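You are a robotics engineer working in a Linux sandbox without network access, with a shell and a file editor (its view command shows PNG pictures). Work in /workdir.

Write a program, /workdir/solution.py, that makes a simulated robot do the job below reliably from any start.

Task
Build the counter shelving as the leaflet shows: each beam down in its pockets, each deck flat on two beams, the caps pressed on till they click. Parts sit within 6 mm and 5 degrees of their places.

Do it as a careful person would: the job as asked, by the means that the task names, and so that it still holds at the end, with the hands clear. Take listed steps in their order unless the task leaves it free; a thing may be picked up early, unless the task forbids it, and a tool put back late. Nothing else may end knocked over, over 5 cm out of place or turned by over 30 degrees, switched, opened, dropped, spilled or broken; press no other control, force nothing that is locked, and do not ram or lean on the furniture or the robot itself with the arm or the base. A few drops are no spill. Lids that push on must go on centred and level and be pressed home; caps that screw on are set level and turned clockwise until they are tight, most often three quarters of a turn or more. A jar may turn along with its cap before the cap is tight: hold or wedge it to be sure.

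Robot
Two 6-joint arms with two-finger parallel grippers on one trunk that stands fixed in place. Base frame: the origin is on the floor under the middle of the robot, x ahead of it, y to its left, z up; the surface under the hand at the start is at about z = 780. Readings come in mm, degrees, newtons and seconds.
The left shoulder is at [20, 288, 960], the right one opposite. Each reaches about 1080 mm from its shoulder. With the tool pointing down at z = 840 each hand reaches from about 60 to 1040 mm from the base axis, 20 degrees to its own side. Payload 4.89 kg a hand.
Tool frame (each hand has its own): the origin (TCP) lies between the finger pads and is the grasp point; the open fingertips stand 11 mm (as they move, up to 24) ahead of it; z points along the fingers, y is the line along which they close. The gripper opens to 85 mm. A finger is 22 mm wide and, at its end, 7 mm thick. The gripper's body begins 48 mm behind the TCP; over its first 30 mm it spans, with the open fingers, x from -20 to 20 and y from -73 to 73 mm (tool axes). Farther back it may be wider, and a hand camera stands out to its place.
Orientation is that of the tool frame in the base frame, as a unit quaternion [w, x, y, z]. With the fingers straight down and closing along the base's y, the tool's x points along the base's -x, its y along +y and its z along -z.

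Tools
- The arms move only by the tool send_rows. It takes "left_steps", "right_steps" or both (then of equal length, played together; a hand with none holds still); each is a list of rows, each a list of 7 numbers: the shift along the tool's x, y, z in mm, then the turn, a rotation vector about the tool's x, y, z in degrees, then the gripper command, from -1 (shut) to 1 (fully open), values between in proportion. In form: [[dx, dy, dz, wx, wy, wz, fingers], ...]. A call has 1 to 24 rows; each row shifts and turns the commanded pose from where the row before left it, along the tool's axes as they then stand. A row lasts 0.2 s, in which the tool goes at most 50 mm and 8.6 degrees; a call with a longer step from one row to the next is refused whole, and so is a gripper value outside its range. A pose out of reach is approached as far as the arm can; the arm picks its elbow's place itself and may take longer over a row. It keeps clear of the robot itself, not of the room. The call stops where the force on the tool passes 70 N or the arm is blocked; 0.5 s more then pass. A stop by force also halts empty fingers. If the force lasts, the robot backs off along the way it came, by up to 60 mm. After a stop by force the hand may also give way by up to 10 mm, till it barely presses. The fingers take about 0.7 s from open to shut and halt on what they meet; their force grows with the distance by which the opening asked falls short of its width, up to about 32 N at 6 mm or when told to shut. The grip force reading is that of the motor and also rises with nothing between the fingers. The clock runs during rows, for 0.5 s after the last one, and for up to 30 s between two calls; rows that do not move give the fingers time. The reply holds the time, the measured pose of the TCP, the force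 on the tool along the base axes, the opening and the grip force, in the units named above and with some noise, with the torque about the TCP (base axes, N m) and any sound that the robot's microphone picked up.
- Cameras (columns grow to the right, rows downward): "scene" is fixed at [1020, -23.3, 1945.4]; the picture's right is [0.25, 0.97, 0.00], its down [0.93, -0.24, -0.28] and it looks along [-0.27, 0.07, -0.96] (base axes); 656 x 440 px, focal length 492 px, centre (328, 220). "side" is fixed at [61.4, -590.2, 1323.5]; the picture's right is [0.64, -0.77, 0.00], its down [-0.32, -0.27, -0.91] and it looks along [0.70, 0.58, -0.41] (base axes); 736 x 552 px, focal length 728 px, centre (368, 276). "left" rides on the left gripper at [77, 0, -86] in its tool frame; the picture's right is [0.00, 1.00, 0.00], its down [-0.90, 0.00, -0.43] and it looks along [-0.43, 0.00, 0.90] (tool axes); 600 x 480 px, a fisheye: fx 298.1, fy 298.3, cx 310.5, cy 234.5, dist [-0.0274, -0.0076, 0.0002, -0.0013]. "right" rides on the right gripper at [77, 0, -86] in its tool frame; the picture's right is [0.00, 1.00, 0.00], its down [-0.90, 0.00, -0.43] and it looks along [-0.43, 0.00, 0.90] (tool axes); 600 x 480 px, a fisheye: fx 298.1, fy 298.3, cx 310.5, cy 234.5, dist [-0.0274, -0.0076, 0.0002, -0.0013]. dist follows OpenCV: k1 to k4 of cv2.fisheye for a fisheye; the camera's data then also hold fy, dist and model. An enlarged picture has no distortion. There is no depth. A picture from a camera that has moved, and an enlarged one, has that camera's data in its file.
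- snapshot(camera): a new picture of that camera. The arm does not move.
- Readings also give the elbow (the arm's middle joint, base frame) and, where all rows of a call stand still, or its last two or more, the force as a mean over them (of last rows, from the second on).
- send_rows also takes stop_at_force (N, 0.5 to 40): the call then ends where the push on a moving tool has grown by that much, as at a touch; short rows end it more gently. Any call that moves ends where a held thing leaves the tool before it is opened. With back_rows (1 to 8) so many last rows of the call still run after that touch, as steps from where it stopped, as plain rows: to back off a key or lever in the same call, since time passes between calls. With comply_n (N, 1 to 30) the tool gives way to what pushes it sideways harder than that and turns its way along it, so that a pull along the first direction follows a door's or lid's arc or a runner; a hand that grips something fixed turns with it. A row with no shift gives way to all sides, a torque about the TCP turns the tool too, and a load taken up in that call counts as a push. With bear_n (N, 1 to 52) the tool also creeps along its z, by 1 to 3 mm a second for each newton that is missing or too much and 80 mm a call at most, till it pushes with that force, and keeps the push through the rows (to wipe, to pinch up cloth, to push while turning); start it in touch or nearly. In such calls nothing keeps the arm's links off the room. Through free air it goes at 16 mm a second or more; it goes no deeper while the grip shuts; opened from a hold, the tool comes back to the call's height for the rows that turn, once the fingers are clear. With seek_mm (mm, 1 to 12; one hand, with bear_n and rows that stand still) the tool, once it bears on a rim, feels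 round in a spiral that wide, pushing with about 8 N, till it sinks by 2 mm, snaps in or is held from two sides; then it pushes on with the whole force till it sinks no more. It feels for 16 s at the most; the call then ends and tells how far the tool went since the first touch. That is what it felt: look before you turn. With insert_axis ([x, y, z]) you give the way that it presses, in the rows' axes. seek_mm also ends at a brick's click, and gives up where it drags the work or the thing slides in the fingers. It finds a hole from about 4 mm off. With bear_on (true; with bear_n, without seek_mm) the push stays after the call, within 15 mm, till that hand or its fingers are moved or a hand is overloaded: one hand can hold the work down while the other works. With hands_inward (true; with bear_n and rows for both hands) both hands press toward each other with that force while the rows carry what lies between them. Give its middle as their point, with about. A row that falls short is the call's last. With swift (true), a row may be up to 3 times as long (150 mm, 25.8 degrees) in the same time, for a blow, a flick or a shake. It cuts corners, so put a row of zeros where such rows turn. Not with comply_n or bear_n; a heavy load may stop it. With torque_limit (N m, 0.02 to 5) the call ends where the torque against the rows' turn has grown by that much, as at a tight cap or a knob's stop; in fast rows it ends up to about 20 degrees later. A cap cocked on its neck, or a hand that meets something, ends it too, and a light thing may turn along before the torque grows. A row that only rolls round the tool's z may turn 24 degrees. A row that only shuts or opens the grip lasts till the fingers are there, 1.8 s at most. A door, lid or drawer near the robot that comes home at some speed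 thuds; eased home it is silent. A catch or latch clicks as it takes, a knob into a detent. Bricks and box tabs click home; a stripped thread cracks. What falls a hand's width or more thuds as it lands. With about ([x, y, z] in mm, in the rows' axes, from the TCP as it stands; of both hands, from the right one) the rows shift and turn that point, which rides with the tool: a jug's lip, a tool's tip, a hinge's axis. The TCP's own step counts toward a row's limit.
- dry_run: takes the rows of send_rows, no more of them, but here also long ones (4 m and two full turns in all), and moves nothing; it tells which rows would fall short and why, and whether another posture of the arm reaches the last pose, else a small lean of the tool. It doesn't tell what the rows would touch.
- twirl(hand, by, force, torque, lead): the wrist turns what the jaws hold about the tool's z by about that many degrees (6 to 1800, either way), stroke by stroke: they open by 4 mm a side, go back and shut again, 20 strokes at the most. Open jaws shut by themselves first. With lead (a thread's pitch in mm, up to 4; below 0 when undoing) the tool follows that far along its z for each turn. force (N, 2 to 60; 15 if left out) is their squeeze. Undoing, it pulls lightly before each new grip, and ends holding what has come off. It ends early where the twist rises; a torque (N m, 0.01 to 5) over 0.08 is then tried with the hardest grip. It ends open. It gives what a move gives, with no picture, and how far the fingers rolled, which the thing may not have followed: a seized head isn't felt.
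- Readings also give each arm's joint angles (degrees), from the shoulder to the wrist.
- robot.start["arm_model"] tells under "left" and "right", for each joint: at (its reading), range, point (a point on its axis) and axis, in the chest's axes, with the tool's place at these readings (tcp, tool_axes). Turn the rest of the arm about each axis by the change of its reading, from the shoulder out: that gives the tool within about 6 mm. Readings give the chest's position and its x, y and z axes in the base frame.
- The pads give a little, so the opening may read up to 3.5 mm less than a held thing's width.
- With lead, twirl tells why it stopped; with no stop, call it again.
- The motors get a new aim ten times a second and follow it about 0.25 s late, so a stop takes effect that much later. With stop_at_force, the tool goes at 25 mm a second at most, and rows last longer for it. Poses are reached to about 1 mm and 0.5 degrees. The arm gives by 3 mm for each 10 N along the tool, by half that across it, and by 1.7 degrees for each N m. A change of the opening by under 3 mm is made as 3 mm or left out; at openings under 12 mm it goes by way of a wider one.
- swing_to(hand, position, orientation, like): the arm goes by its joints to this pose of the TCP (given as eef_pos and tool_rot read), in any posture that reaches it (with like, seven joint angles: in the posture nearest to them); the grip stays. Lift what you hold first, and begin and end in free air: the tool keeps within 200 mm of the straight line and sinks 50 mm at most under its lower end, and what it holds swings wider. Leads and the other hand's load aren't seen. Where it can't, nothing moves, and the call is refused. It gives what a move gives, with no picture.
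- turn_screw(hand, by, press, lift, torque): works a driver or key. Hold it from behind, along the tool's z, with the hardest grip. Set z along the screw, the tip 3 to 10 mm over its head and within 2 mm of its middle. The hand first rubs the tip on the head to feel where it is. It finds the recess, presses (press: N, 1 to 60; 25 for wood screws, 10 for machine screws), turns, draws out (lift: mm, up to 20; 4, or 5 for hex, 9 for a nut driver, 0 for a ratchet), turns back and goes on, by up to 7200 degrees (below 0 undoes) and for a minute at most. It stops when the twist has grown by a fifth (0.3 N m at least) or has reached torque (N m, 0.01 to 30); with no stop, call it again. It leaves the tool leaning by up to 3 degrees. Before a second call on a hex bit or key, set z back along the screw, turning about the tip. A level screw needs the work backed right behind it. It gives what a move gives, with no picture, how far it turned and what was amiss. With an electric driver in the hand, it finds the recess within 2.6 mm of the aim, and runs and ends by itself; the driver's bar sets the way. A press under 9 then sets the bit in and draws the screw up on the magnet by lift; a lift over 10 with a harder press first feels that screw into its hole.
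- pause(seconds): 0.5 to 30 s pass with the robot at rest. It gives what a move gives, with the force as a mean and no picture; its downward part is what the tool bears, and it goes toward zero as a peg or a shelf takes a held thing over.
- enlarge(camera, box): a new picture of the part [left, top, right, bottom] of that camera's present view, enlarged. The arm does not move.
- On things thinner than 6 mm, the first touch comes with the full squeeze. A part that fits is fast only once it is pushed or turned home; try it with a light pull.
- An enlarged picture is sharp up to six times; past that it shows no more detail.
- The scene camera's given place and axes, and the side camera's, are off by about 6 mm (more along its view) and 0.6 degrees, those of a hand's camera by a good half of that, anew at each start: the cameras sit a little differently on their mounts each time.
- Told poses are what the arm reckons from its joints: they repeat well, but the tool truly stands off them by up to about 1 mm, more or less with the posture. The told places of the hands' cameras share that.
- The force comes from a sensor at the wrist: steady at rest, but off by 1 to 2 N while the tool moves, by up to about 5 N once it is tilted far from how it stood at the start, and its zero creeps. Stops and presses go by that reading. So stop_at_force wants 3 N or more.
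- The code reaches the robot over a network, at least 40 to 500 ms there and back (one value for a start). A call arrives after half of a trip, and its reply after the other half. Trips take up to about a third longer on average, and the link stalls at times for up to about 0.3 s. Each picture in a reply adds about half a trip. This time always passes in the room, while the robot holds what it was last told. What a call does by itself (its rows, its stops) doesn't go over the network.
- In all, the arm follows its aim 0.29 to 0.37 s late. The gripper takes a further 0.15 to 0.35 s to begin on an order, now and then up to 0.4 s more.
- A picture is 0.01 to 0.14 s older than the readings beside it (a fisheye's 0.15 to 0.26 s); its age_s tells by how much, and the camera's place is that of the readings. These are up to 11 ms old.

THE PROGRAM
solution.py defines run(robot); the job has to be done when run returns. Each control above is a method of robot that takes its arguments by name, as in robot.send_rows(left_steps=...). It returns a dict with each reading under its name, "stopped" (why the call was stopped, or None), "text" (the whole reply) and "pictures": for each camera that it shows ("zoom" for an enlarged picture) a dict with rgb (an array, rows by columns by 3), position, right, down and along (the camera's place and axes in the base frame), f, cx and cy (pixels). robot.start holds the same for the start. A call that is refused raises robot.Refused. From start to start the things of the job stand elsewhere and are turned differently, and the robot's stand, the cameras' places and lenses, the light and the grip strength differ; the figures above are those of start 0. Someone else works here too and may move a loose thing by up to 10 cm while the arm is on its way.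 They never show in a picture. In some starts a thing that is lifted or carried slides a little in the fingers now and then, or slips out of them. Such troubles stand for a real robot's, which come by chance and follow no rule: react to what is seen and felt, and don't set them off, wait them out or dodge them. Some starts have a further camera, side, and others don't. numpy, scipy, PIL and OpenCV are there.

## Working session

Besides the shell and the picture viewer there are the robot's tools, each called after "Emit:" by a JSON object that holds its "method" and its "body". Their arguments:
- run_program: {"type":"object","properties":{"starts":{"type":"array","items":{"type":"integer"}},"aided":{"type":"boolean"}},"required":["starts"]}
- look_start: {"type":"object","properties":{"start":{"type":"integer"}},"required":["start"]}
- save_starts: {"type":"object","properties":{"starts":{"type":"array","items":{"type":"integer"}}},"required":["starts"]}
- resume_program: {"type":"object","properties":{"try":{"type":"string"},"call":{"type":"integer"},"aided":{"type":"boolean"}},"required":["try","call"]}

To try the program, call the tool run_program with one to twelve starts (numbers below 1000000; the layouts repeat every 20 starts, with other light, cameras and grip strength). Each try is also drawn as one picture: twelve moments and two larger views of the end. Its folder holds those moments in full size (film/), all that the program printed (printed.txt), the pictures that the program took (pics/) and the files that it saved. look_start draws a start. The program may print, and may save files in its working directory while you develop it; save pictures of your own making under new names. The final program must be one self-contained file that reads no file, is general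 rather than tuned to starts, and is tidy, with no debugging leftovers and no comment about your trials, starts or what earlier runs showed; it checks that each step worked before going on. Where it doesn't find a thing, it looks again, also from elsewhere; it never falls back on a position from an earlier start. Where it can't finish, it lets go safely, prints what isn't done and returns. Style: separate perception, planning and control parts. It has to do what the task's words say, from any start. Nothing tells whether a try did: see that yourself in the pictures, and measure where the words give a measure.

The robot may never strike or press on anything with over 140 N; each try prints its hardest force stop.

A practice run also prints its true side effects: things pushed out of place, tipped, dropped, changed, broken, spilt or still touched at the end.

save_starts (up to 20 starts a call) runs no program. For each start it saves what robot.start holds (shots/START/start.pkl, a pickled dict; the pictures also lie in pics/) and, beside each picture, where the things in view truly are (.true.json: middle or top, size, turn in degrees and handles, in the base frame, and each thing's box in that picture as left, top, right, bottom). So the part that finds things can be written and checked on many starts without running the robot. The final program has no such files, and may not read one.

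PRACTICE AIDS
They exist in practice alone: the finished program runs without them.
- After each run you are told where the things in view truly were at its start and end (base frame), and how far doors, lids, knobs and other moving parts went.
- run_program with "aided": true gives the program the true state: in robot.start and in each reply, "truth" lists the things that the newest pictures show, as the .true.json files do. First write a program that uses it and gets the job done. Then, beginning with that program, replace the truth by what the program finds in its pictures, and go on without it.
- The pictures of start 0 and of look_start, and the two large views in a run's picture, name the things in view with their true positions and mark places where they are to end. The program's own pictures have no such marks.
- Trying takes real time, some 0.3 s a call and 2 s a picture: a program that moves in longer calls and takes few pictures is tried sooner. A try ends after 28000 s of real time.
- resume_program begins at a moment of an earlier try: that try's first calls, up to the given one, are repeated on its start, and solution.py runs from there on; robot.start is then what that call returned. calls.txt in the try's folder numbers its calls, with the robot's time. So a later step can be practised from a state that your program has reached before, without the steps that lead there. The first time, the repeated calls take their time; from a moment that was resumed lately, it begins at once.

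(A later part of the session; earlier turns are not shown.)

```bash
cd /workdir; cat src/b_kinematics.py src/g_paths.py src/k_arm.py
```

```text
# ---------------------------------------------------------------- arm kinematics

class Kinematics:
    """Closed-form model of one arm. The left arm is the right one's mirror image."""

    UPPER, FORE, OFFSET, WRIST, HAND = 425.0, 392.0, 134.0, 100.0, 242.0
    LOW = np.array([-168.0, -93.0, 6.0, -63.0, -167.0, -172.0])
    HIGH = np.array([168.0, 110.0, 161.0, 270.0, 167.0, 172.0])

    def __init__(self, side, start):
        self.flip = np.array([1.0, 1.0 if side == "right" else -1.0, 1.0])
        self.base = (np.array(start["arm_model"][side]["point"][0]) + start["chest position"]) * self.flip

    def chain(self, q):
        """Tool pose, and the joint points with the directions n (pitch axes) and k (wrist link)."""
        a, b, c, d, e, f = np.radians(q)
        u, n = np.array([math.cos(a), math.sin(a), 0.0]), np.array([-math.sin(a), math.cos(a), 0.0])
        t = b + c - d + math.pi / 2
        elbow = self.base + self.UPPER * (math.sin(b) * u + math.cos(b) * Z)
        wrist = elbow + self.FORE * (math.sin(b + c) * u + math.cos(b + c) * Z)
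        k = math.sin(t) * u + math.cos(t) * Z
        across = math.cos(t) * u - math.sin(t) * Z
        flange = wrist + self.OFFSET * n + self.WRIST * k
        z = math.cos(e) * n + math.sin(e) * across
        side = math.cos(e) * across - math.sin(e) * n
        x, y = -math.cos(f) * k - math.sin(f) * side, math.sin(f) * k - math.cos(f) * side
        m = self.flip
        T = pose((flange + self.HAND * z) * m, np.column_stack([x * m, y * m * m[1], z * m]))
        return T, [v * m for v in (self.base, elbow, wrist, flange, n, k)]

    def forward(self, q):
        return self.chain(q)[0]

    def inverse(self, T):
        """The joint angles (up to two wrist postures) that reach a tool pose."""
        m = self.flip
        p, x, z = T[:3, 3] * m, T[:3, 0] * m, T[:3, 2] * m
        dx, dy, dz = p - self.HAND * z - self.base
        if dx * dx + dy * dy < (self.OFFSET + 20) ** 2:
            return []
        r = math.sqrt(dx * dx + dy * dy - self.OFFSET ** 2)
        a = math.atan2(dy, dx) - math.atan2(self.OFFSET, r)
        u, n = np.array([math.cos(a), math.sin(a), 0.0]), np.array([-math.sin(a), math.cos(a), 0.0])
        found = []
        for sign in (1.0, -1.0):
            e = sign * math.acos(np.clip(z @ n, -1, 1))
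            t = math.atan2(-z[2] * sign, (z @ u) * sign)
            ru, rz = r - self.WRIST * math.sin(t), dz - self.WRIST * math.cos(t)
            cosine = (ru * ru + rz * rz - self.UPPER ** 2 - self.FORE ** 2) / (2 * self.UPPER * self.FORE)
            if abs(cosine) > 1:
                continue
            c = math.acos(cosine)
            b = math.atan2(ru, rz) - math.atan2(self.FORE * math.sin(c), self.UPPER + self.FORE * cosine)
            k = math.sin(t) * u + math.cos(t) * Z
            side = math.cos(e) * (math.cos(t) * u - math.sin(t) * Z) - math.sin(e) * n
            q = np.degrees([a, b, c, b + c + math.pi / 2 - t, e, math.atan2(-x @ side, -x @ k)])
            q[3] = (q[3] + 76.5) % 360 - 76.5
            if np.all(q >= self.LOW) and np.all(q <= self.HIGH):
                found.append(q)
        return found

    def posture(self, T):
        """Joint angles for a tool pose, with the wrist on the side that all paths keep to; None if out of reach."""
        return next((q for q in self.inverse(T) if q[4] > 14), None)


# ---------------------------------------------------------------- planning: free space and paths

# The robot holds an arm back well before its elbow comes near the other arm.
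LIMB_BERTH = (0, 0, 0, 40)


def strung(a, b, radius, count):
    return np.column_stack([np.linspace(a, b, count), np.full(count, radius)])


def link_spheres(joints):
    """Spheres round the upper arm and forearm, and round the wrist."""
    base, elbow, wrist, flange, n, k = joints
    limbs = [strung(base + 138 * n, elbow + 138 * n, 58, 8), strung(elbow, elbow + 138 * n, 60, 3),
             strung(elbow + 7 * n, wrist + 7 * n, 44, 9)]
    hub = flange - 100 * k
    return np.vstack(limbs), np.vstack([strung(wrist - 14 * n, hub, 43, 5), strung(hub - 12 * k, flange + 8 * k, 42, 4)])


class Space:
    """The room that one arm has among things and the other arm, with a load in its hand or without."""

    def __init__(self, kinematics, solids, other_arm, opening, load=None):
        self.kinematics, self.solids, self.other_arm = kinematics, solids, other_arm
        self.posture, self.hand = kinematics.posture, hand_spheres(max(round(opening), 0))
        self.load = None if load is None else load.spheres()

    def hand_room(self, T, enough=30.0):
        return self.solids.clearance(moved(T, self.hand), enough)

    def load_room(self, T, enough=30.0):
        return enough if self.load is None else self.solids.clearance(moved(T, self.load), enough)

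    def arm_room(self, q, enough=30.0):
        """Clearance of the links from things, and of the whole arm from the robot."""
        T, joints = self.kinematics.chain(q)
        limbs, wrist = link_spheres(joints)
        room = min(self.solids.clearance(limbs[8:], enough + 5), self.solids.clearance(wrist, enough + 5)) - 5
        front = moved(T, self.hand[::3] if self.load is None else np.vstack([self.hand[::3], self.load[::3]]))
        room = min(room, sphere_gap(front, limbs) - 5)
        return min(room, sphere_gap(np.vstack([front, limbs + LIMB_BERTH, wrist]), self.other_arm) - 8)

    def room(self, q, enough=30.0):
        T = self.kinematics.forward(q)
        return min(self.hand_room(T, enough), self.load_room(T, enough), self.arm_room(q, enough))

    def line(self, A, B, step=8.0):
        """Postures along a straight move of the tool, or None if the arm can't follow it."""
        distance, angle = gap(A, B)
        postures = []
        for t in np.linspace(0, 1, 2 + int(max(distance, 4 * angle) / step)):
            q = self.posture(blend(A, B, t))
            if q is None or postures and np.abs(q - postures[-1]).max() > 25:
                return None
            postures.append(q)
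        return postures

    def exit(self, T, need=14.0):
        """The pose to which a short straight move leads from a tight place into the most room, up to need."""
        q = self.posture(T)
        best, most = T, need if q is None else self.room(q)
        least = min(most, 2.0) - 1
        back, home = -T[:3, 2], unit((self.kinematics.base * self.kinematics.flip - T[:3, 3]) * (1, 1, 0))
        for way in (back, Z, unit(back + Z), unit(back * (1, 1, 0) + 0.2 * Z), unit(home + Z), home, Y, -Y):
            for far in np.arange(6, 150, 6.0) if most < need else ():
                q = self.posture(shifted(T, far * way))
                room = least - 1 if q is None else self.room(q)
                if room > most + 1:
                    best, most = shifted(T, far * way), room
                if room < least or most >= need:
                    break
        return best

    def free(self, a, b, need):
        """Whether the joints can go straight from a to b; steps as far as the clearance allows."""
        length = max(sweep(a, b), 1e-6)
        done = 0.0
        while done < length:
            room = self.room(a + (b - a) * done / length, 60.0)
            if room < need:
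                return False
            done += max(room - need / 2, 5.0) * 1.3
        return True

    def path(self, start, goal, need=12.0):
        """Postures that lead from start to goal, or None."""
        need = max(min(need, self.room(start) - 1, self.room(goal) - 1), -1.0)
        if self.free(start, goal, need):
            return [start, goal]
        for height in (60, 130, 220):
            points = [start, self.raised(start, height), self.raised(goal, height), goal]
            if all(self.free(a, b, need) for a, b in zip(points, points[1:])):
                return self.shortened(points, need)
        points = self.explore(start, goal, need)
        return points and self.shortened(points, need)

    def raised(self, q, height):
        T = self.kinematics.forward(q)
        inward = unit((self.kinematics.base * self.kinematics.flip - T[:3, 3]) * (1, 1, 0))
        options = (self.posture(shifted(T, height * Z + back * inward)) for back in (0, 40, 100, 180))
        return next((p for p in options if p is not None and p[2] > 20), q)

    def explore(self, start, goal, need, rounds=700):
        """Grows a tree from each end until they meet."""
        trees, rng = [([start], [-1]), ([goal], [-1])], np.random.default_rng(0)
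        low = np.maximum(np.minimum(start, goal) - (30, 35, 35, 50, 45, 60), self.kinematics.LOW)
        high = np.minimum(np.maximum(start, goal) + (30, 15, 45, 50, 45, 60), self.kinematics.HIGH)
        low[4] = max(low[4], 16)

        def grow(tree, target, reach):
            nodes, parents = tree
            nearest = int(np.argmin(sweep(np.array(nodes), target)))
            q = nodes[nearest] + (target - nodes[nearest]) * min(1, reach / max(sweep(nodes[nearest], target), 1e-6))
            if self.room(q) < need or not self.free(nodes[nearest], q, need):
                return False
            nodes.append(q)
            parents.append(nearest)
            return True

        def branch(tree):
            chain, i = [], len(tree[0]) - 1
            while i >= 0:
                chain.append(tree[0][i])
                i = tree[1][i]
            return chain

        for turn in range(rounds):
            one, other = trees[turn % 2], trees[1 - turn % 2]
            if grow(one, rng.uniform(low, high), rng.choice((40, 150))) and grow(other, one[0][-1], 1e6):
                return branch(trees[0])[::-1] + branch(trees[1])[1:]
        return None

    def shortened(self, points, need):
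        for _ in range(2):
            points = [p for a, b in zip(points, points[1:]) for p in (a, (a + b) / 2)] + points[-1:]
            kept, i = [points[0]], 0
            while i < len(points) - 1:
                i = next(j for j in range(len(points) - 1, i, -1) if j == i + 1 or self.free(points[i], points[j], need))
                kept.append(points[i])
            points = kept[::-1]
        return points


def sweep(a, b):
    """About how far (mm) the hand and its load move between two postures."""
    d = np.radians(b - a)
    pitch = d[..., 1] + d[..., 2] - d[..., 3]
    return np.sqrt((850 * d[..., 0]) ** 2 + (430 * d[..., 1]) ** 2 + (400 * (d[..., 1] + d[..., 2])) ** 2
                   + (330 * pitch) ** 2 + (300 * d[..., 4]) ** 2 + (160 * d[..., 5]) ** 2)


def sphere_gap(a, b):
    return float((spatial.distance.cdist(a[:, :3], b[:, :3]) - a[:, 3:] - b[:, 3]).min())


# ---------------------------------------------------------------- control: arms and cameras

class Trouble(Exception):
    """A step didn't go as planned."""


class Lost(Trouble):
    """A part has left the fingers of a hand."""

    def __init__(self, arm):
        super().__init__(f"a part has slipped out of the {arm.side} hand")
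        self.place = arm.T[:3, 3]


class Arm:
    """Turns tool poses into rows, and keeps track of the commanded pose and of what the hand holds."""

    def __init__(self, rig, side):
        self.rig, self.side = rig, side
        self.kinematics = Kinematics(side, rig.robot.start)
        self.aim, self.opening, self.load = self.T, min(self.width, MAX_OPENING), None
        self.grip, self.trail, self.barred = 0.0, [], []
        self.shoulder = self.kinematics.base * self.kinematics.flip
        resting = pose((400, 450 if side == "left" else -450, TABLE_Z + 370), np.diag([-1.0, 1.0, -1.0]))
        self.resting = next(q for q in self.kinematics.inverse(resting) if q[4] > 0)

    def reading(self, name):
        return np.array(self.rig.reply[f"{self.side}_{name}"], float)

    @property
    def T(self):
        w, x, y, z = self.reading("tool_rot")
        return pose(self.reading("eef_pos"), Rotation.from_quat([x, y, z, w]).as_matrix())

    @property
    def q(self):
        return self.reading("joint angles")[[0, 1, 3, 4, 5, 6]]

    @property
    def force(self):
        return self.reading("ft_force")

    @property
    def width(self):
        return float(self.reading("grip_width"))

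    @property
    def other(self):
        return self.rig.arms["left" if self.side == "right" else "right"]

    def held(self):
        return Thing(self.load.shape, self.T @ self.load.T)

    def hand(self, T=None):
        return Thing(hand_shape(max(round(self.width), 0)), self.T if T is None else T)

    def sees(self, point):
        """Whether the hand itself leaves its camera a clear line to a point."""
        return not Solids([self.hand()]).hide((self.T @ CAMERA_MOUNT)[:3, 3], point[None])[0]

    def spheres(self, q):
        T, joints = self.kinematics.chain(q)
        limbs, wrist = link_spheres(joints)
        load = [moved(T, self.load.spheres()[::3])] if self.load else []
        return np.vstack([limbs + LIMB_BERTH, wrist, moved(T, hand_spheres(round(MAX_OPENING))[::4]), *load])

    def parked(self):
        return self.spheres(self.resting)

    @property
    def parked_other(self):
        """The other arm once it has made way. It stays over the bench while it holds something."""
        return self.other.spheres(self.other.q) if self.other.load else self.other.parked

    def space(self, solids):
        return Space(self.kinematics, solids, self.other.spheres(self.other.q), self.width, self.load)

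    def back_off(self, solids):
        """Feels its way out of a tight place."""
        door = self.space(solids).exit(self.T)
        if gap(door, self.T)[0] > 1:
            self.reach(door, 5.0, stop_at_force=8)

    def go(self, q, solids):
        """Goes round the solids to a posture, the last stretch by feel if it is tight. Tells whether there was a way."""
        self.back_off(solids)
        space, goal = self.space(solids), self.kinematics.forward(q)
        door = space.exit(goal)
        points = space.path(self.q, q if door is goal else space.posture(door))
        if not points or any(sweep(points[-1], barred) < 30 for barred in self.barred):
            return False
        self.follow(points, space)
        if door is not goal:
            self.creep(goal)
        return True

    def park(self, solids):
        if not self.load and sweep(self.q, self.resting) > 30 and not self.go(self.resting, solids):
            raise Trouble(f"the {self.side} arm has no way back")

    def send(self, poses, **options):
        """Goes through the poses, a row each. Returns why it was stopped, or None."""
        fingers = 2 * self.opening / MAX_OPENING - 1
        for first in range(0, len(poses), 24):
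            chunk = [self.aim, *poses[first:first + 24]]
            steps = [inv(a) @ b for a, b in zip(chunk, chunk[1:])]
            rows = [[*np.round(s[:3, 3], 3).tolist(), *np.round(turn_of(s[:3, :3]), 4).tolist(), fingers] for s in steps]
            stopped = self.rig.call("send_rows", **{self.side + "_steps": rows}, **options)["stopped"]
            self.aim = self.T if stopped else chunk[-1]
            if "thud" in str(self.rig.reply.get("heard")):
                self.rig.stirred.append(chunk[len(chunk) // 2][:3, 3])
            if self.load and self.width < 0.5 * self.grip:
                self.load = None
                raise Lost(self)
            if stopped:
                return stopped
        distance, angle = gap(self.T, self.aim)
        if distance > 3 + 0.7 * np.linalg.norm(self.force) or angle > 2 + 3 * np.linalg.norm(self.reading("wrist_torque")) \
                or not self.kinematics.inverse(self.aim):
            # Where the arm falls short of a pose, later rows count from where it got.
            self.aim = self.T
        return None

    def follow(self, points, space):
        """Moves through postures, easing in and out, and the slower the less room the hand has."""
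        fine = [self.kinematics.forward(a + (b - a) * t) for a, b in zip(points, points[1:])
                for t in np.linspace(0, 1, 2 + int(sweep(a, b) / 3))[1:]]
        rooms = np.repeat([min(space.hand_room(T, 55), space.load_room(T, 55)) for T in fine[::4]], 4)
        speeds = np.clip(0.75 * rooms + 5, 18, 45)
        steps = [gap(a, b) for a, b in zip([self.aim] + fine, fine)]
        rows = np.cumsum([max(d / speed, a / min(7.0, speed / 4)) for (d, a), speed in zip(steps, speeds)])
        marks = np.r_[0.5, np.linspace(0.5, rows[-1] - 0.4, 1 + math.ceil(max(rows[-1] - 0.9, 0)))[1:]]
        poses = [fine[min(i, len(fine) - 1)] for i in np.searchsorted(rows, marks)] + [fine[-1]] * 3
        self.trail = []
        stopped = self.send(poses)
        if stopped:
            # Something isn't where it was thought to be: all is to be looked over, and this goal isn't tried again.
            self.rig.shaken = True
            self.barred += [points[-1]] * (points[-1] is not self.resting)
            self.rest()
            raise Trouble(f"the {self.side} arm was stopped: {stopped}")
        if gap(self.T, self.aim)[0] > 3:
            self.aim = self.T

    def straight(self, T, speed=20.0, settle=0, **options):
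        """Moves the tool along a line. Returns why it was stopped, or None."""
        distance, angle = gap(self.aim, T)
        self.trail.append(self.aim)
        count = max(1, math.ceil(max(distance / speed, angle / min(7.0, speed / 2))))
        return self.send([blend(self.aim, T, (i + 1) / count) for i in range(count)] + [T] * settle, **options)

    def reach(self, T, speed=20.0, settle=2, **options):
        """As straight, but makes up for the offset between the commanded and the measured pose."""
        return self.straight(pose(T[:3, 3] + self.aim[:3, 3] - self.T[:3, 3], T[:3, :3] @ self.T[:3, :3].T @ self.aim[:3, :3]),
                             speed, settle, **options)

    def creep(self, T, force=6.0, speed=5.0):
        """Reaches a pose by feel, where nothing should be in the way."""
        if self.reach(T, speed, stop_at_force=force):
            self.rest()
            raise Trouble(f"the {self.side} hand met something")

    def retrace(self, mark=0):
        """Goes back along its straight moves, to where it stood when it had made so many of them."""
        for T in self.trail[mark:][::-1]:
            if gap(self.aim, T)[0] > 3:
                self.straight(T, 5.0, stop_at_force=12)
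        del self.trail[mark:]

    def rest(self, rows=3):
        self.send([self.aim] * rows)

    def set_opening(self, opening):
        self.opening = float(np.clip(opening, 0, MAX_OPENING))
        self.send([self.aim])


class Rig:
    """The robot's arms and cameras and its latest readings.

    It notes the places where parts may have been stirred unseen, and whether the fixtures may have been shaken."""

    def __init__(self, robot):
        self.robot, self.reply, self.sounds, self.stirred, self.shaken = robot, robot.start, [], [], False
        self.arms = {side: Arm(self, side) for side in ("right", "left")}
        self.cameras = {name: Camera(p) for name, p in robot.start["pictures"].items()}

    def call(self, control, **arguments):
        try:
            self.reply = getattr(self.robot, control)(**arguments)
        except self.robot.Refused as refusal:
            raise Trouble(f"{control} was refused: {refusal}") from refusal
        if self.reply.get("heard"):
            self.sounds.append(str(self.reply["heard"]))
        return self.reply

    @property
    def time(self):
        return self.reply["time_s"]

    def loads(self):
        return [arm.held() for arm in self.arms.values() if arm.load]

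    def picture(self, name, crop):
        zoom = self.robot.enlarge(camera=name, box=crop)["pictures"]["zoom"]
        return View(zoom, self.cameras[name], [arm.hand() for arm in self.arms.values()] + self.loads(), self.arms[name].width)

    def picture_of(self, arm, points):
        """An enlarged picture of those points that a hand's camera has in view, or None."""
        camera = self.cameras[arm.side]
        crop = camera.crop(apply(inv(arm.T @ CAMERA_MOUNT @ camera.correction), points))
        return crop and self.picture(arm.side, crop)
```

```bash
cd /workdir; cat src/h_shifts.py; cat tmp/x4.py
```

```text
# ---------------------------------------------------------------- planning: drawing a part within reach

PRESS_SPOTS = {POST: [z * Z for z in both(0, 25, 50, 75, 95, 112)], BEAM: [x * X for x in both(0, 35, 70)], CAP: [0 * Z], DECK: []}
PUSH_SPOTS = {POST: [z * Z for z in both(0, 38, 75, 113)], BEAM: [x * X for x in both(0, 70)], CAP: [0 * Z],
              DECK: [(0, y, 20) for y in both(0, 24)] + [(x, y, 2) for x in both(0, 55) for y in both(28)]}
POCKET_SPOTS = [(x, 0, z + LEVEL_PITCH * k) for x in both(17) for z in (-62, -50) for k in range(3)]
END_SPOTS = [(x, 0, z) for x in both(5) for z in both(118)]
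GYRATION = {POST: 110.0, BEAM: 80.0, DECK: 70.0, CAP: 12.0}
FINGERTIP_CORNERS = np.vstack([box(11, 6.6, (fingertip(0),) * 2), box(7.5, 12.5, (fingertip(0) - 6,) * 2)])
DECK_CLEATS = np.array([(*spot[:2], -3.5, 3.5) for spot in sheet((-66, 66), (-33, 33), 16.5)])
DRAG_STEP = 15.0


class Drag:
    """A way to move a part along with the hand's tip, pressed on its top or set against its side."""

    def __init__(self, arm, part, tools, end, pressed, goals):
        self.arm, self.part, self.tools, self.end, self.pressed, self.goals, self.cost = arm, part, tools, end, pressed, goals, 0.0


def trailed(part, contact, step, count):
    """Yields the poses of a part that is drawn along by one point, step by step."""
    T, local = part.T, apply(inv(part.T), contact)
    for _ in range(count):
        point = apply(T, local)
        lever = (point - T[:3, 3]) * (1, 1, 0)
        turn = math.degrees(np.cross(lever, step)[2] / (GYRATION[part.shape] ** 2 + lever @ lever))
        T = pose(point + step, rot(Z, turn)) @ pose(-point) @ T
        yield T


def settled(part):
    """A part as it lies once it has been drawn clear: a beam that leans on something sinks flat."""
    if part.shape is not BEAM or abs(part.T[2, 2]) > 0.9:
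        return part
    along = unit(part.T[:3, 0] * (1, 1, 0))
    T = pose(part.at, axes_zy(np.cross(along, np.sign(part.T[2, 1]) * Z), np.sign(part.T[2, 1]) * Z))
    return Thing(BEAM, shifted(T, (part.corners()[:, 2].min() + 4 - part.at[2]) * Z))


class DragPlanner(Planner):
    """Finds how the shut fingertips can draw a part that no grasp can lift toward a place where one can."""

    tips, presses = FINGERTIP_CORNERS, True

    def marks(self, T):
        corners = self.part.shape.solids[0]
        return apply(T, corners[[0, 7]])[:, :2].ravel()

    def goals(self, poses):
        """The marks of poses, and a toll for lying far out."""
        return np.array([self.marks(T) for T in poses]), np.array([0.8 * max(T[0, 3] - 960, 0) for T in poses])

    def remaining(self, T, goals):
        marks, tolls = goals
        return np.sort(np.linalg.norm(marks - self.marks(T), axis=1) / math.sqrt(2) + tolls)[:4].mean()

    def blocked(self, obstacles):
        """A test of whether the part, moved to another pose, runs into the obstacles or nears the clutter or the bench's edge."""
        spheres, clutter = self.part.shape.spheres[::1 + len(self.part.shape.spheres) // 90], self.scene.clutter
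        slope = np.ptp(np.sort(apply(self.part.T, self.part.shape.solids[0])[:, 2])[:4])
        if self.part.shape is DECK:
            # A deck's plate slides over the mat's edge, but its cleats don't unless they are on it already.
            spheres = np.vstack([spheres, DECK_CLEATS])
            slope *= self.scene.on_mat(apply(self.part.T, DECK_CLEATS[:, :3] * 0.85)).any()
        start = moved(self.part.T, spheres)
        rise = (slope > 3) * min(slope, MAT_THICKNESS) * Z
        least, berth = np.minimum(obstacles.gaps(start), 0) - 3, np.minimum(clutter.gaps(start), 25) - 5
        brink = min(self.scene.inland(self.part.corners()) - 1, 30)
        return lambda T: self.scene.inland(Thing(self.part.shape, T).corners()) < brink \
            or (obstacles.gaps(moved(shifted(T, rise), spheres)) < least).any() or (clutter.gaps(moved(T, spheres)) < berth).any()

    def handy_poses(self, side):
        """The nearest poses to its left (1) or right (-1) from which the part can be lifted with ease."""
        part, blocked = settled(self.part), self.blocked(self.fixed)
        grasps = [g for g in grasps_of(part.shape) if (part.T @ g.T)[2, 2] < -0.5 and g.firm(part)]
        grasps = sorted(grasps, key=lambda g: g.cost)[:90]
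        middle = part.at + max(TABLE_Z - part.corners()[:, 2].min(), 0) * Z
        poses = [pose(middle + self.scene.table.T[:3, :3] @ (shift * (1, side, 1)), rot(Z, yaw) @ part.T[:3, :3])
                 for shift in sheet((-320, 160), (0, 440), 40) for yaw in range(-120, 121, 20)]
        poses.sort(key=lambda T: self.remaining(part.T, self.goals([T])))

        def handy(T):
            shares = np.linspace(1, 0, 2 + int(gap(part.T, T)[0] / 10), endpoint=False)
            if blocked(T) or blocked(shifted(T, 45 * Z)) or any(blocked(blend(part.T, T, t)) for t in (0.5, 0.25, *shares)):
                return False
            if self.fixed.clearance(Thing(part.shape, T).spheres() + (0, 0, 5, 0), 3) < 2:
                return False
            there = self.supposing(T)
            easy = (pick for pick in there.reachable(grasps) if pick.cost - pick.grasp.cost < 3 and self.hand_room(shifted(pick.T, 40 * Z), pick.opening) > 9)
            return any(there.complete(pick) and len(pick.lifts) < 3 for pick in itertools.islice(easy, 3))

        return list(itertools.islice(filter(handy, poses[:1200]), 12))

    def contacts(self, fine):
        """The points of the part's surface that it may be taken by, each with the way into the surface."""
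        part, found = self.part, {}
        level = [sign * unit(axis * (1, 1, 0)) for axis in part.T[:3, :3].T if abs(axis[2]) < 0.5 for sign in (1, -1)]
        down = [-Z] * self.presses
        rays = [*itertools.product(PRESS_SPOTS[part.shape], down), *itertools.product(PUSH_SPOTS[part.shape], level)]
        if fine and part.shape is POST:
            lengthwise = [way for way in level if abs(way @ part.T[:3, 2]) > 0.7]
            rays += [*itertools.product(POCKET_SPOTS + END_SPOTS, down), *itertools.product(POCKET_SPOTS, lengthwise)]
        for spot, way in rays:
            outside = apply(part.T, spot) - 35 * way
            depth = Solids([part]).entry(outside, way[None])[0]
            if depth < 35 and self.scene.inland(outside + depth * way) > 3:
                found[tuple(np.round(np.r_[(outside + depth * way) / 8, way]))] = outside + depth * way, way
        return list(found.values())

    def attitudes(self, bearing, way, fine):
        """Ways to hold the tool for a contact that lies at this bearing from the shoulder, each with its cost."""
        choices = (range(-100, 101, 5), (13, 18, 23, 28, 35, 44, 55), both(0, 25, 50, 70, 90)) if fine else \
            (range(-90, 91, 15), (18, 27, 38, 52, 70), both(15, 45, 75))
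        for swing, pitch, roll in itertools.product(*choices):
            yield 0.1 * (abs(roll) + abs(pitch - 45)), rot(Z, bearing + swing) @ rot(Y, pitch + 90) @ rot(Z, roll + 180)

    def touches(self, arm, contact, way, fine):
        """Tool poses that set the tip on a point of the surface, each with its cost and the pose just before it."""
        outward, own, pressed, hand = contact - arm.shoulder, Solids([self.part]), way[2] < 0, self.hand(0)
        front = hand[spatial.distance.cdist(hand[:, :3], self.tips).min(1) < 62]
        for cost, R in self.attitudes(math.degrees(math.atan2(outward[1], outward[0])), way, fine):
            tips = self.tips @ R.T
            T = before = pose(contact - tips[tips[:, 2].argmin()] - 3.0 * (not pressed) * Z, R)
            if arm.kinematics.posture(T) is None or self.hand_room(shifted(T, -20 * way), 0) < -15:
                continue
            if not pressed:
                backs = np.arange(0, 50, 4.0)
                gaps = own.gaps((moved(T, front) - backs[:, None, None] * np.r_[way, 0]).reshape(-1, 4)).reshape(len(backs), -1).min(1)
                T, before = (shifted(T, -backs[np.argmax(gaps > least)] * way) for least in (-1.0, 4.0))
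            q = arm.kinematics.posture(before)
            room = -1 if q is None or q[2] < 10 else self.hand_room(before, 0)
            if room > 2 and own.clearance(moved(before, hand), 5) > (-1.5 if pressed else 3.5) and self.space(arm, 0).arm_room(q) > 4:
                yield cost + 2 * room_cost(room) + comfort_cost(q, arm.kinematics) + self.scene.failure_cost(before), arm, before, T

    def ploughing(self):
        """What it costs to move the part from one pose to the next, for shoving other parts, above all away from the arms."""
        others = Solids([other for other in self.scene.loose if other is not self.part])
        spheres = self.part.shape.spheres[::1 + len(self.part.shape.spheres) // 90]
        least = np.minimum(others.gaps(moved(self.part.T, spheres)), 4) - 2
        outward = unit(min(((self.part.at - arm.shoulder) * (1, 1, 0) for arm in self.arms), key=np.linalg.norm))

        def toll(before, after):
            shoving = spheres[others.gaps(moved(after, spheres)) < least, :3]
            return 6 + 4 * max(((apply(after, shoving) - apply(before, shoving)) @ outward).max(), 0) if len(shoving) else 0
        return toll

    def snagging(self):
        """How much nearer than is safe the part comes, in another pose, to the gussets: the light stand goes along with what catches on them."""
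        gussets, spheres, rise = self.scene.gussets(), self.part.shape.spheres, max(TABLE_Z - self.part.corners()[:, 2].min(), 0) * Z
        least = np.minimum(gussets.gaps(moved(shifted(self.part.T, rise), spheres)), 7) - 1
        return lambda T: max((least - gussets.gaps(moved(shifted(T, rise), spheres))).max(), 0)

    def strokes(self, contact, way, goals):
        """Straight draws of one point that bring the part nearer to the goals: the cost, step, count and end pose."""
        blocked, ploughing, snagging = self.blocked(self.fixed), self.ploughing(), self.snagging()
        start = self.remaining(self.part.T, goals)
        for bearing in range(0, 360, 15):
            step, toll, best, before = DRAG_STEP * rot(Z, bearing) @ self.scene.table.T[:3, 0], 0.0, 5.0, self.part.T
            lever = (contact - self.part.at) @ unit(step)
            # What is moved from behind may swerve, so that isn't done along the bench's edge.
            if lever < -5 and step[0] < DRAG_STEP / 2 and self.scene.inland(self.part.corners()) < 30:
                continue
            for count, T in enumerate(trailed(self.part, contact, step, 14), 1):
                gain = start - self.remaining(T, goals)
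                glancing = not way[2] and angle_between(T[:3, :3] @ self.part.T[:3, :3].T @ way, step) > 33
                if gain < best - 25 or glancing or blocked(T):
                    break
                toll, before = toll + ploughing(before, T) + 2 * snagging(T) ** 2 + 0.01 * max(-lever, 0), T
                if gain - toll > best:
                    best = gain - toll
                    yield 0.7 * start - best * (0.75 if way[2] else 1) + self.scene.jam_cost(self.part.at, step), step, count, T

    def unwedging(self):
        """For a post that is pinched between the tray's holders: the pick that pulls it free lengthwise, with its cost."""
        part, fittings = self.part, Solids([Thing(FITTINGS, self.scene.tray.T)])

        def room(shift):
            return fittings.clearance(moved(shifted(part.T, shift), part.shape.spheres))

        if part.shape is not POST or abs(part.T[2, 2]) > 0.3 or not -4 < max(room(d * part.T[:3, 0] + 3 * Z) for d in range(-4, 5)) < 0.3:
            return None
        pulls = (sign * far * unit(part.T[:3, 2] * (1, 1, 0)) for far in range(6, 60, 2) for sign in (1, -1))
        pull = next((pull for pull in pulls if room(pull) > 4), None)
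        for pick in self.picks(grasps_of(POST)) if pull is not None else ():
            self.complete(pick)
            if pick.back is not None and self.passable(self.space(pick.arm, pick.opening), [pick.T, shifted(pick.T, pull)], pick.opening, 1):
                pick.pull, pick.lifts = pull, []
                return pick.cost + 45, pick
        return None

    def new_goals(self):
        stand, sides = self.scene.stand, (1, -1)
        if self.scene.gussets().clearance(self.part.spheres()) < 15 and stand.T[2, 2] < 0.5:
            # No hand can follow a part through the toppled stand, so it has to come out at the nearer end.
            sides = [math.copysign(1, apply(inv(stand.T), self.part.at)[1])]
        return [self.goals(poses) for poses in map(self.handy_poses, sides) if poses]

    def sidestep(self):
        """For a part that is caught under a gusset of the toppled stand: the draw to where the gusset is higher, or None."""
        caught = self.scene.gussets().clearance(self.part.spheres()) < 6
        plan = caught and self.drag_toward([self.goals([shifted(self.part.T, 40 * self.scene.stand.T[:3, 2] * (1, 1, 0))])], True)
        if plan:
            plan[1].goals = None
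        return plan

    def drag(self, fine=False, mover=None):
        """The draw that gains most, with its cost, or None. It keeps to the goals of the last one while that gains."""
        mover, earlier = mover or self, self.scene.drag_goals.get(self.part)
        return earlier and mover.drag_toward([earlier], fine) or mover.drag_toward(self.new_goals, fine)

    def drag_toward(self, choices, fine):
        options = []
        for contact, way in self.contacts(fine) if choices else ():
            strokes = [(cost, goals, *rest) for goals in choices for cost, *rest in self.strokes(contact, way, goals)]
            touches = sorted((touch for arm in self.arms if strokes for touch in self.touches(arm, contact, way, fine)), key=lambda touch: touch[0])
            options += [(0.6 * awkward + cost, way[2] < 0, *touch, *stroke)
                        for cost, *stroke in strokes for awkward, *touch in touches[:4] + touches[4::1 + len(touches) // 8]]
        for cost, pressed, arm, before, T, goals, step, count, end in sorted(options, key=lambda option: option[0]):
            # At the limit of reach, what is pushed farther off can't be fetched back.
            if fine and not pressed and step @ (T[:3, 3] - arm.shoulder) > 0 and self.remaining(end, goals) > 60:
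                continue
            tools = [before] + [shifted(T, k * step) for k in range(1, count + 1)]
            q = arm.kinematics.posture(tools[-1])
            if q is not None and q[2] > 10 and self.hand_room(tools[-1], 0) > 2 \
                    and self.passable(self.space(arm, 0), [shifted(before, 12 * Z), before, tools[-1], shifted(tools[-1], 12 * Z)], 0, 2):
                return cost, Drag(arm, self.part, tools, end, pressed, goals)
        return None


class HookPlanner(DragPlanner):
    """Finds how the far end of a held beam can draw a part that lies beyond the fingertips."""

    presses = False

    def __init__(self, scene, part, arm, held):
        super().__init__(scene, part, [arm])
        end = math.copysign(1, held[:3, 0] @ held[:3, 3])
        self.length, self.tips = end * held[:3, 0], apply(held, block((98.5 * end,) * 2, (-1.5, 1.5), (-11, 8)))
        self.spheres = np.vstack([hand_spheres(8), moved(held, BEAM.spheres)])

    def hand(self, opening):
        return self.spheres

    def attitudes(self, bearing, way, fine):
        """A beam that slopes too little rides over the part, and one pushed edgewise swings in the fingers."""
        for swing, pitch, roll in itertools.product(range(-105, 106, 15), (22, 36, 50, 70), range(0, 360, 30)):
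            R = rot(Z, bearing + swing) @ rot(Y, pitch + 90) @ rot(Z, roll) @ axes_zy(self.length, Y).T
            along = R @ self.length
            if angle_between(along, -way) > 35:
                yield 25 * abs(unit(np.cross(along, way)) @ R[:, 1]) + 15 * max(-along @ way, 0), R


HOOK_GRASPS = [grasp for end in (1, -1) for grasp in pinches(Y, 8, [-Z], [72 * end * X], [8], [end * tilt for tilt in (15, 38, 58)])]


# ---------------------------------------------------------------- planning: the next move

def next_move(scene, arms, parts):
    """What is best done next with one of these parts: a pick to build it in or to lay it elsewhere, or a drag; or None."""
    planners = [DragPlanner(scene, part, arms) for part in parts]

    def direct(planner):
        # Beams that lie on their side suit only some of the slots, so they are used when they can be.
        plan = planner.direct(grasps_of(planner.part.shape))
        return plan and (plan[0] - 43 * on_its_side(planner.part), plan[1])

    def removal(planner):
        shape = planner.part.shape
        plan = planner.removal(grasps_of(shape)) or planner.removal(skew_grasps_of(shape))
        return plan and (plan[0] + 45, plan[1])

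    def drag(planner):
        plan = planner.drag()
        return plan and (90 + 0.01 * plan[0] + 16 * scene.unmoved.count(planner.part), plan[1])

    pulls = {planner: planner.unwedging() for planner in planners}
    planners = [planner for planner in planners if not pulls[planner]]
    cost, move = min(filter(None, pulls.values()), key=lambda plan: plan[0], default=(np.inf, None))
    for kind, least in ((direct, 0), (removal, 50), (drag, 95)):
        if cost > least:
            cost, move = min([(cost, move), *filter(None, map(kind, planners))], key=lambda plan: plan[0])
    if move:
        move.cost = cost
    return move


def hook_pick(scene, arms, part):
    """The best pick of a beam by its end with which the part can then be drawn nearer, or None."""
    planner, drags, best = DragPlanner(scene, part, arms), {}, (np.inf, None)
    for fetcher in (Planner(scene, beam, arms) for beam in scene.loose if beam.shape is BEAM):
        for pick in fetcher.picks(HOOK_GRASPS):
            hold = pick.arm, *np.round(pick.grasp.held[:3, 3])
            if hold not in drags:
                drags[hold] = planner.drag(True, HookPlanner(scene, part, pick.arm, pick.grasp.held))
            if drags[hold] and drags[hold][0] + pick.cost < best[0] and fetcher.complete(pick):
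                best = drags[hold][0] + pick.cost, pick
    return best[1]


def in_the_way(scene, parts):
    """The other loose parts that lie close to these."""
    wanted = Solids(parts)
    return [other for other in scene.loose if other not in parts and wanted.clearance(other.spheres()) < 25]


def stand_push(scene, arms):
    """The push on one of its ends that takes the stand back to its place, if it has been carried off; else None."""
    stand = scene.stand
    off = (stand.at - scene.stand_place) @ stand.T[:3, 1] if scene.stand_place is not None else 0.0
    if abs(off) < 20:
        return None
    planner, way = DragPlanner(scene, stand, arms), -math.copysign(1, off) * unit(stand.T[:3, 1] * (1, 1, 0))
    spots = [R @ (x, math.copysign(STAND_HALF_WIDTH, off), 1) for R in (np.eye(3), STAND_FOLD) for x in (50, 90, 130)]
    touches = [touch for spot in apply(stand.T, spots) for arm in arms for touch in planner.touches(arm, spot, way, False)]
    for _, arm, before, T in sorted(touches, key=lambda touch: touch[0]):
        tools = [before, shifted(T, abs(off) * way)]
        if planner.passable(planner.space(arm, 0), [shifted(before, -25 * way), *tools], 0, 5):
            return Drag(arm, stand, tools, shifted(stand.T, abs(off) * way), False, None)
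    return None


def fingertip_press(scene, arms, point):
    """The arm and the tool pose that best set the shut fingertips on a point from above, or None."""
    options = []
    for arm, yaw in itertools.product(arms, range(0, 360, 30)):
        T = pose(point + fingertip(0) * Z, rot(Z, yaw) @ rot(Y, 180))
        q, above = arm.kinematics.posture(T), arm.kinematics.posture(shifted(T, 9 * Z))
        if q is not None and above is not None and Space(arm.kinematics, scene.solids(), arm.parked_other, 0).room(above) > 5:
            options.append((comfort_cost(q, arm.kinematics) + 0.01 * sweep(arm.resting, q) + scene.failure_cost(T), arm, T))
    return min(options, key=lambda option: option[0])[1:] if options else None


def tray_hold(scene, arm, point, way):
    """The tool pose with which a hand best holds the tray down against a pull on a point, or None."""
    spots = [spot for spot in apply(scene.tray.T, sheet((-40, 260), (-420, 420), 20)) if scene.level_under(spot) == TABLE_Z + MAT_THICKNESS]
    spots.sort(key=lambda spot: np.linalg.norm(np.cross(spot - point, unit(way))) + 0.1 * math.dist(spot, point))
    return next((press[1] for press in (fingertip_press(scene, [arm], spot) for spot in spots) if press), None)
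from replay import *
def ev(run,call,p,side,shift,good=None):
    name,opening,Ts,ws,*more=pickle.load(open(f'/workdir/runs/{run}/v{p:03d}.pkl','rb'))
    cs=sorted(int(f.split('_c')[-1][:-4]) for f in glob.glob(f'/workdir/runs/{run}/state_c*.pkl'))
    sc=restore(None,f'/workdir/runs/{run}/state_c{max(x for x in cs if x<=call)}.pkl'); sc0=restore(None,f'/workdir/runs/{run}/state_c{good or cs[0]}.pkl')
    arm=ARMS[side=='left']; T=Ts[side=='left']
    T=shifted(T,shift) if np.ndim(shift) else T@pose(shift*Z)
    q=arm.kinematics.posture(T); _,j=arm.kinematics.chain(q); limbs,wrist=link_spheres(j)
    base,elbow,wr,fl,n,k=j; dense=strung(elbow+7*n,wr+7*n,44,60)
    print(run,call,side,'q',q.round(),'arm_room',round(Space(arm.kinematics,sc.solids(),arm.parked_other,0).arm_room(q),1))
    for nm,s in (('believed',sc),('first',sc0)):
        for t in [s.stand,*s.built.values()]:
            S=Solids([t]); g=S.gaps(dense); w=S.gaps(wrist)
            if min(g.min(),w.min())<45: print('    ',nm,t.shape.kind,'fore9 %.1f dense %.1f at %.2f wrist %.1f at %d'%(S.gaps(limbs[11:]).min(),g.min(),g.argmin()/59,w.min(),w.argmin()), dense[g.argmin(),:3].round(), vec(t.T) if t is s.stand else '')
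    print('     clutter fore %.1f wrist %.1f'%(sc.clutter.gaps(dense).min(),sc.clutter.gaps(wrist).min()), 'self', round(sphere_gap(moved(T,hand_spheres(20)),limbs),1))
ev('041_start127',210,70,'right',np.zeros(3))
ev('045_start178',216,80,'left',70.)
ev('046_start197',454,131,'right',np.array([1.4,-1.7,-12.]))
ev('056_start236',329,100,'right',np.array([-26,-12.6,-14.5]))
ev('059_start237',312,94,'right',np.array([-15,36,-10.3]))
ev('059_start237',705,199,'left',np.array([0.7,-1,-13.3]))
ev('059_start256',227,70,'right',np.zeros(3))
ev('059_start256',227,70,'right',40.)
```

```bash
cd /workdir; cat tmp/x1.py tmp/x2.py tmp/ed.py tmp/lib.sh tmp/replay.py; grep -rh "leant" runs/05*/calls.txt runs/04*/calls.txt 2>/dev/null | head -20; ls runs | tail -30
```

```text
from replay import *
from top import top,grid
run='059_start230'
sc,cams=state(run,151)
views=views_of(run,cams,[56,57])
for p in sc.loose:
    if p.shape is POST: print(vec(p.T))
part=min((p for p in sc.loose if p.shape is POST),key=lambda p:math.dist(p.at,(797,-367,822)))
others=sc.things(part)
def rep(n,t): print(n,vec(t.T),'score %.2f sup %.0f col %.2f canlie %s floats %s'%(t.score,t.support,colour_share(t,views,others),can_lie(t,others),sc.floats(t,part)))
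a=fit(part,views,others,(3,1.5,1),np.full(6,2.0)); rep('tight',a)
b=fit(part,views,others); rep('free',b)
c=fit_part(POST,part.T,views,others); rep('fit_part',c)
for s in (-75,75): d=fit(Thing(POST,b.T@pose(s*Z)),views,others); rep(s,d)
e=fit(Thing(POST,fit(Thing(POST,b.T@pose(-75*Z)),views,others).T@pose(75*Z)),views,others); rep('back',e)
ims=[]
for v in views:
    im=cv2.cvtColor(v.rgb,cv2.COLOR_RGB2BGR).copy()
    for t,col in ((b,(0,255,0)),(e,(0,0,255))):
        for s in sightings_of(t,[v],others):
            for u in v.project(apply(t.T,s.edges[:,:3]))[0]: cv2.circle(im,tuple(u.round().astype(int)),1,col,-1)
    ims.append(cv2.resize(im,(700,700)))
cv2.imwrite('m.png',np.hstack(ims))
from replay import *
from top import top,grid
run='059_start230'
sc,cams=state(run,644)
part=[p for p in sc.loose if p.shape is POST][0]
print(vec(part.T), say(part), 'stand',vec(sc.stand.T),'base',vec(sc.base.T))
pl=DragPlanner(sc,part,ARMS)
for n,t in (('stand',sc.stand),('base',sc.base),('tray',sc.tray)): print(n,Solids([t]).clearance(part.spheres()))
print('picks',len(pl.picks(grasps_of(POST))),len(pl.picks(skew_grasps_of(POST))))
for p in pl.picks(grasps_of(POST))[:8]+pl.picks(skew_grasps_of(POST))[:8]: print(p.arm.side,p.grasp.spot,p.cost,pl.complete(p),p.back)
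t0=time.time(); print('goals',[len(pl.handy_poses(s)) for s in (1,-1)],time.time()-t0)
for c,w in pl.contacts(False): print(c.round(),w.round(1),[len(list(pl.touches(a,c,w,False))) for a in ARMS])
bl=pl.blocked(pl.fixed); print([(d,bl(shifted(part.T,d*Y))) for d in range(-200,300,20)])
cv2.imwrite('m.png',top(sc,S=1.0,x1=1050)[0])
def sub(f,a,b):
    f='/workdir/src/'+f; s=open(f).read(); assert s.count(a)==1,(f,a,s.count(a)); open(f,'w').write(s.replace(a,b))
#!/bin/bash
# builds tmp/lib.py (all sources) for offline tests without touching solution.py
cd /workdir; cat src/*.py tmp/dev.py > tmp/lib.$$.tmp; echo 'def log(*a): VERBOSE and print("   ",*[_fmt(x) for x in a])
VERBOSE=[]' >> tmp/lib.$$.tmp; mv tmp/lib.$$.tmp tmp/lib.py
from plan0 import *
import lib
def state(run,call):
    cs=sorted(int(f.split('_c')[-1][:-4]) for f in glob.glob(f'/workdir/runs/{run}/state_c*.pkl'))
    c=max(x for x in cs if x<=call)
    f=f'/workdir/runs/{run}/state_c{c}.pkl'
    sc=restore(None,f)
    d='/workdir/shots/'+run.split('start')[1]+'/pics/000_'; d=d if os.path.exists(d+'left.json') else f'/workdir/runs/{run}/pics/000_'
    if not os.path.exists(d+'left.json'): d=sorted(glob.glob('/workdir/runs/*_'+run.split('_')[1]+'/pics/000_left.json'))[-1][:-9]
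    cams={n:Camera(pic(d+n+'.png')) for n in('right','left')}
    for n,(c,t) in pickle.load(open(f,'rb'))['cams'].items():
        if n in cams: cams[n].correction,cams[n].table_tone=c,t
    return sc,cams
def views_of(run,cams,ns):
    fs=sorted(glob.glob(f'/workdir/runs/{run}/pics/*_zoom.png'),key=lambda f:int(os.path.basename(f).split('_')[0]))
    out=[]
    for n in ns:
        name,opening,Ts,ws,*more=pickle.load(open(f'/workdir/runs/{run}/v{n:03d}.pkl','rb'))
        v=View(pic(fs[n-1]),cams[name],[Thing(hand_shape(max(round(w),0)),T) for T,w in zip(Ts,ws)],opening); v.more=more[0] if more else None
        out.append(v)
    return out
def scene_at(run,call,view):
    sc=state(run,call)[0]; d=view.more
    th=[t and Thing(SHAPES[t[0]],t[1]) for t in d['things']]
    s=Scene(*th[:3]); s.loose=th[3:]; s.clutter=sc.clutter
    s.built={Slot(SHAPES[k],i,j,l):Thing(SHAPES[k],T) for (k,i,j,l),T in d['built']}
    return s,[Thing(SHAPES[k],T) for k,T in d['held']]
046_start192
046_start196
046_start197
046_start198
046_start199
048_start199
049_start196
050_start8
051_start204
051_start209
051_start211
051_start212
051_start216
051_start219
053_start211
054_start211
055_start211
056_start225
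056_start227
056_start231
056_start232
056_start236
056_start239
058_start239
059_start230
059_start233
059_start237
059_start247
059_start256
059_start259
```

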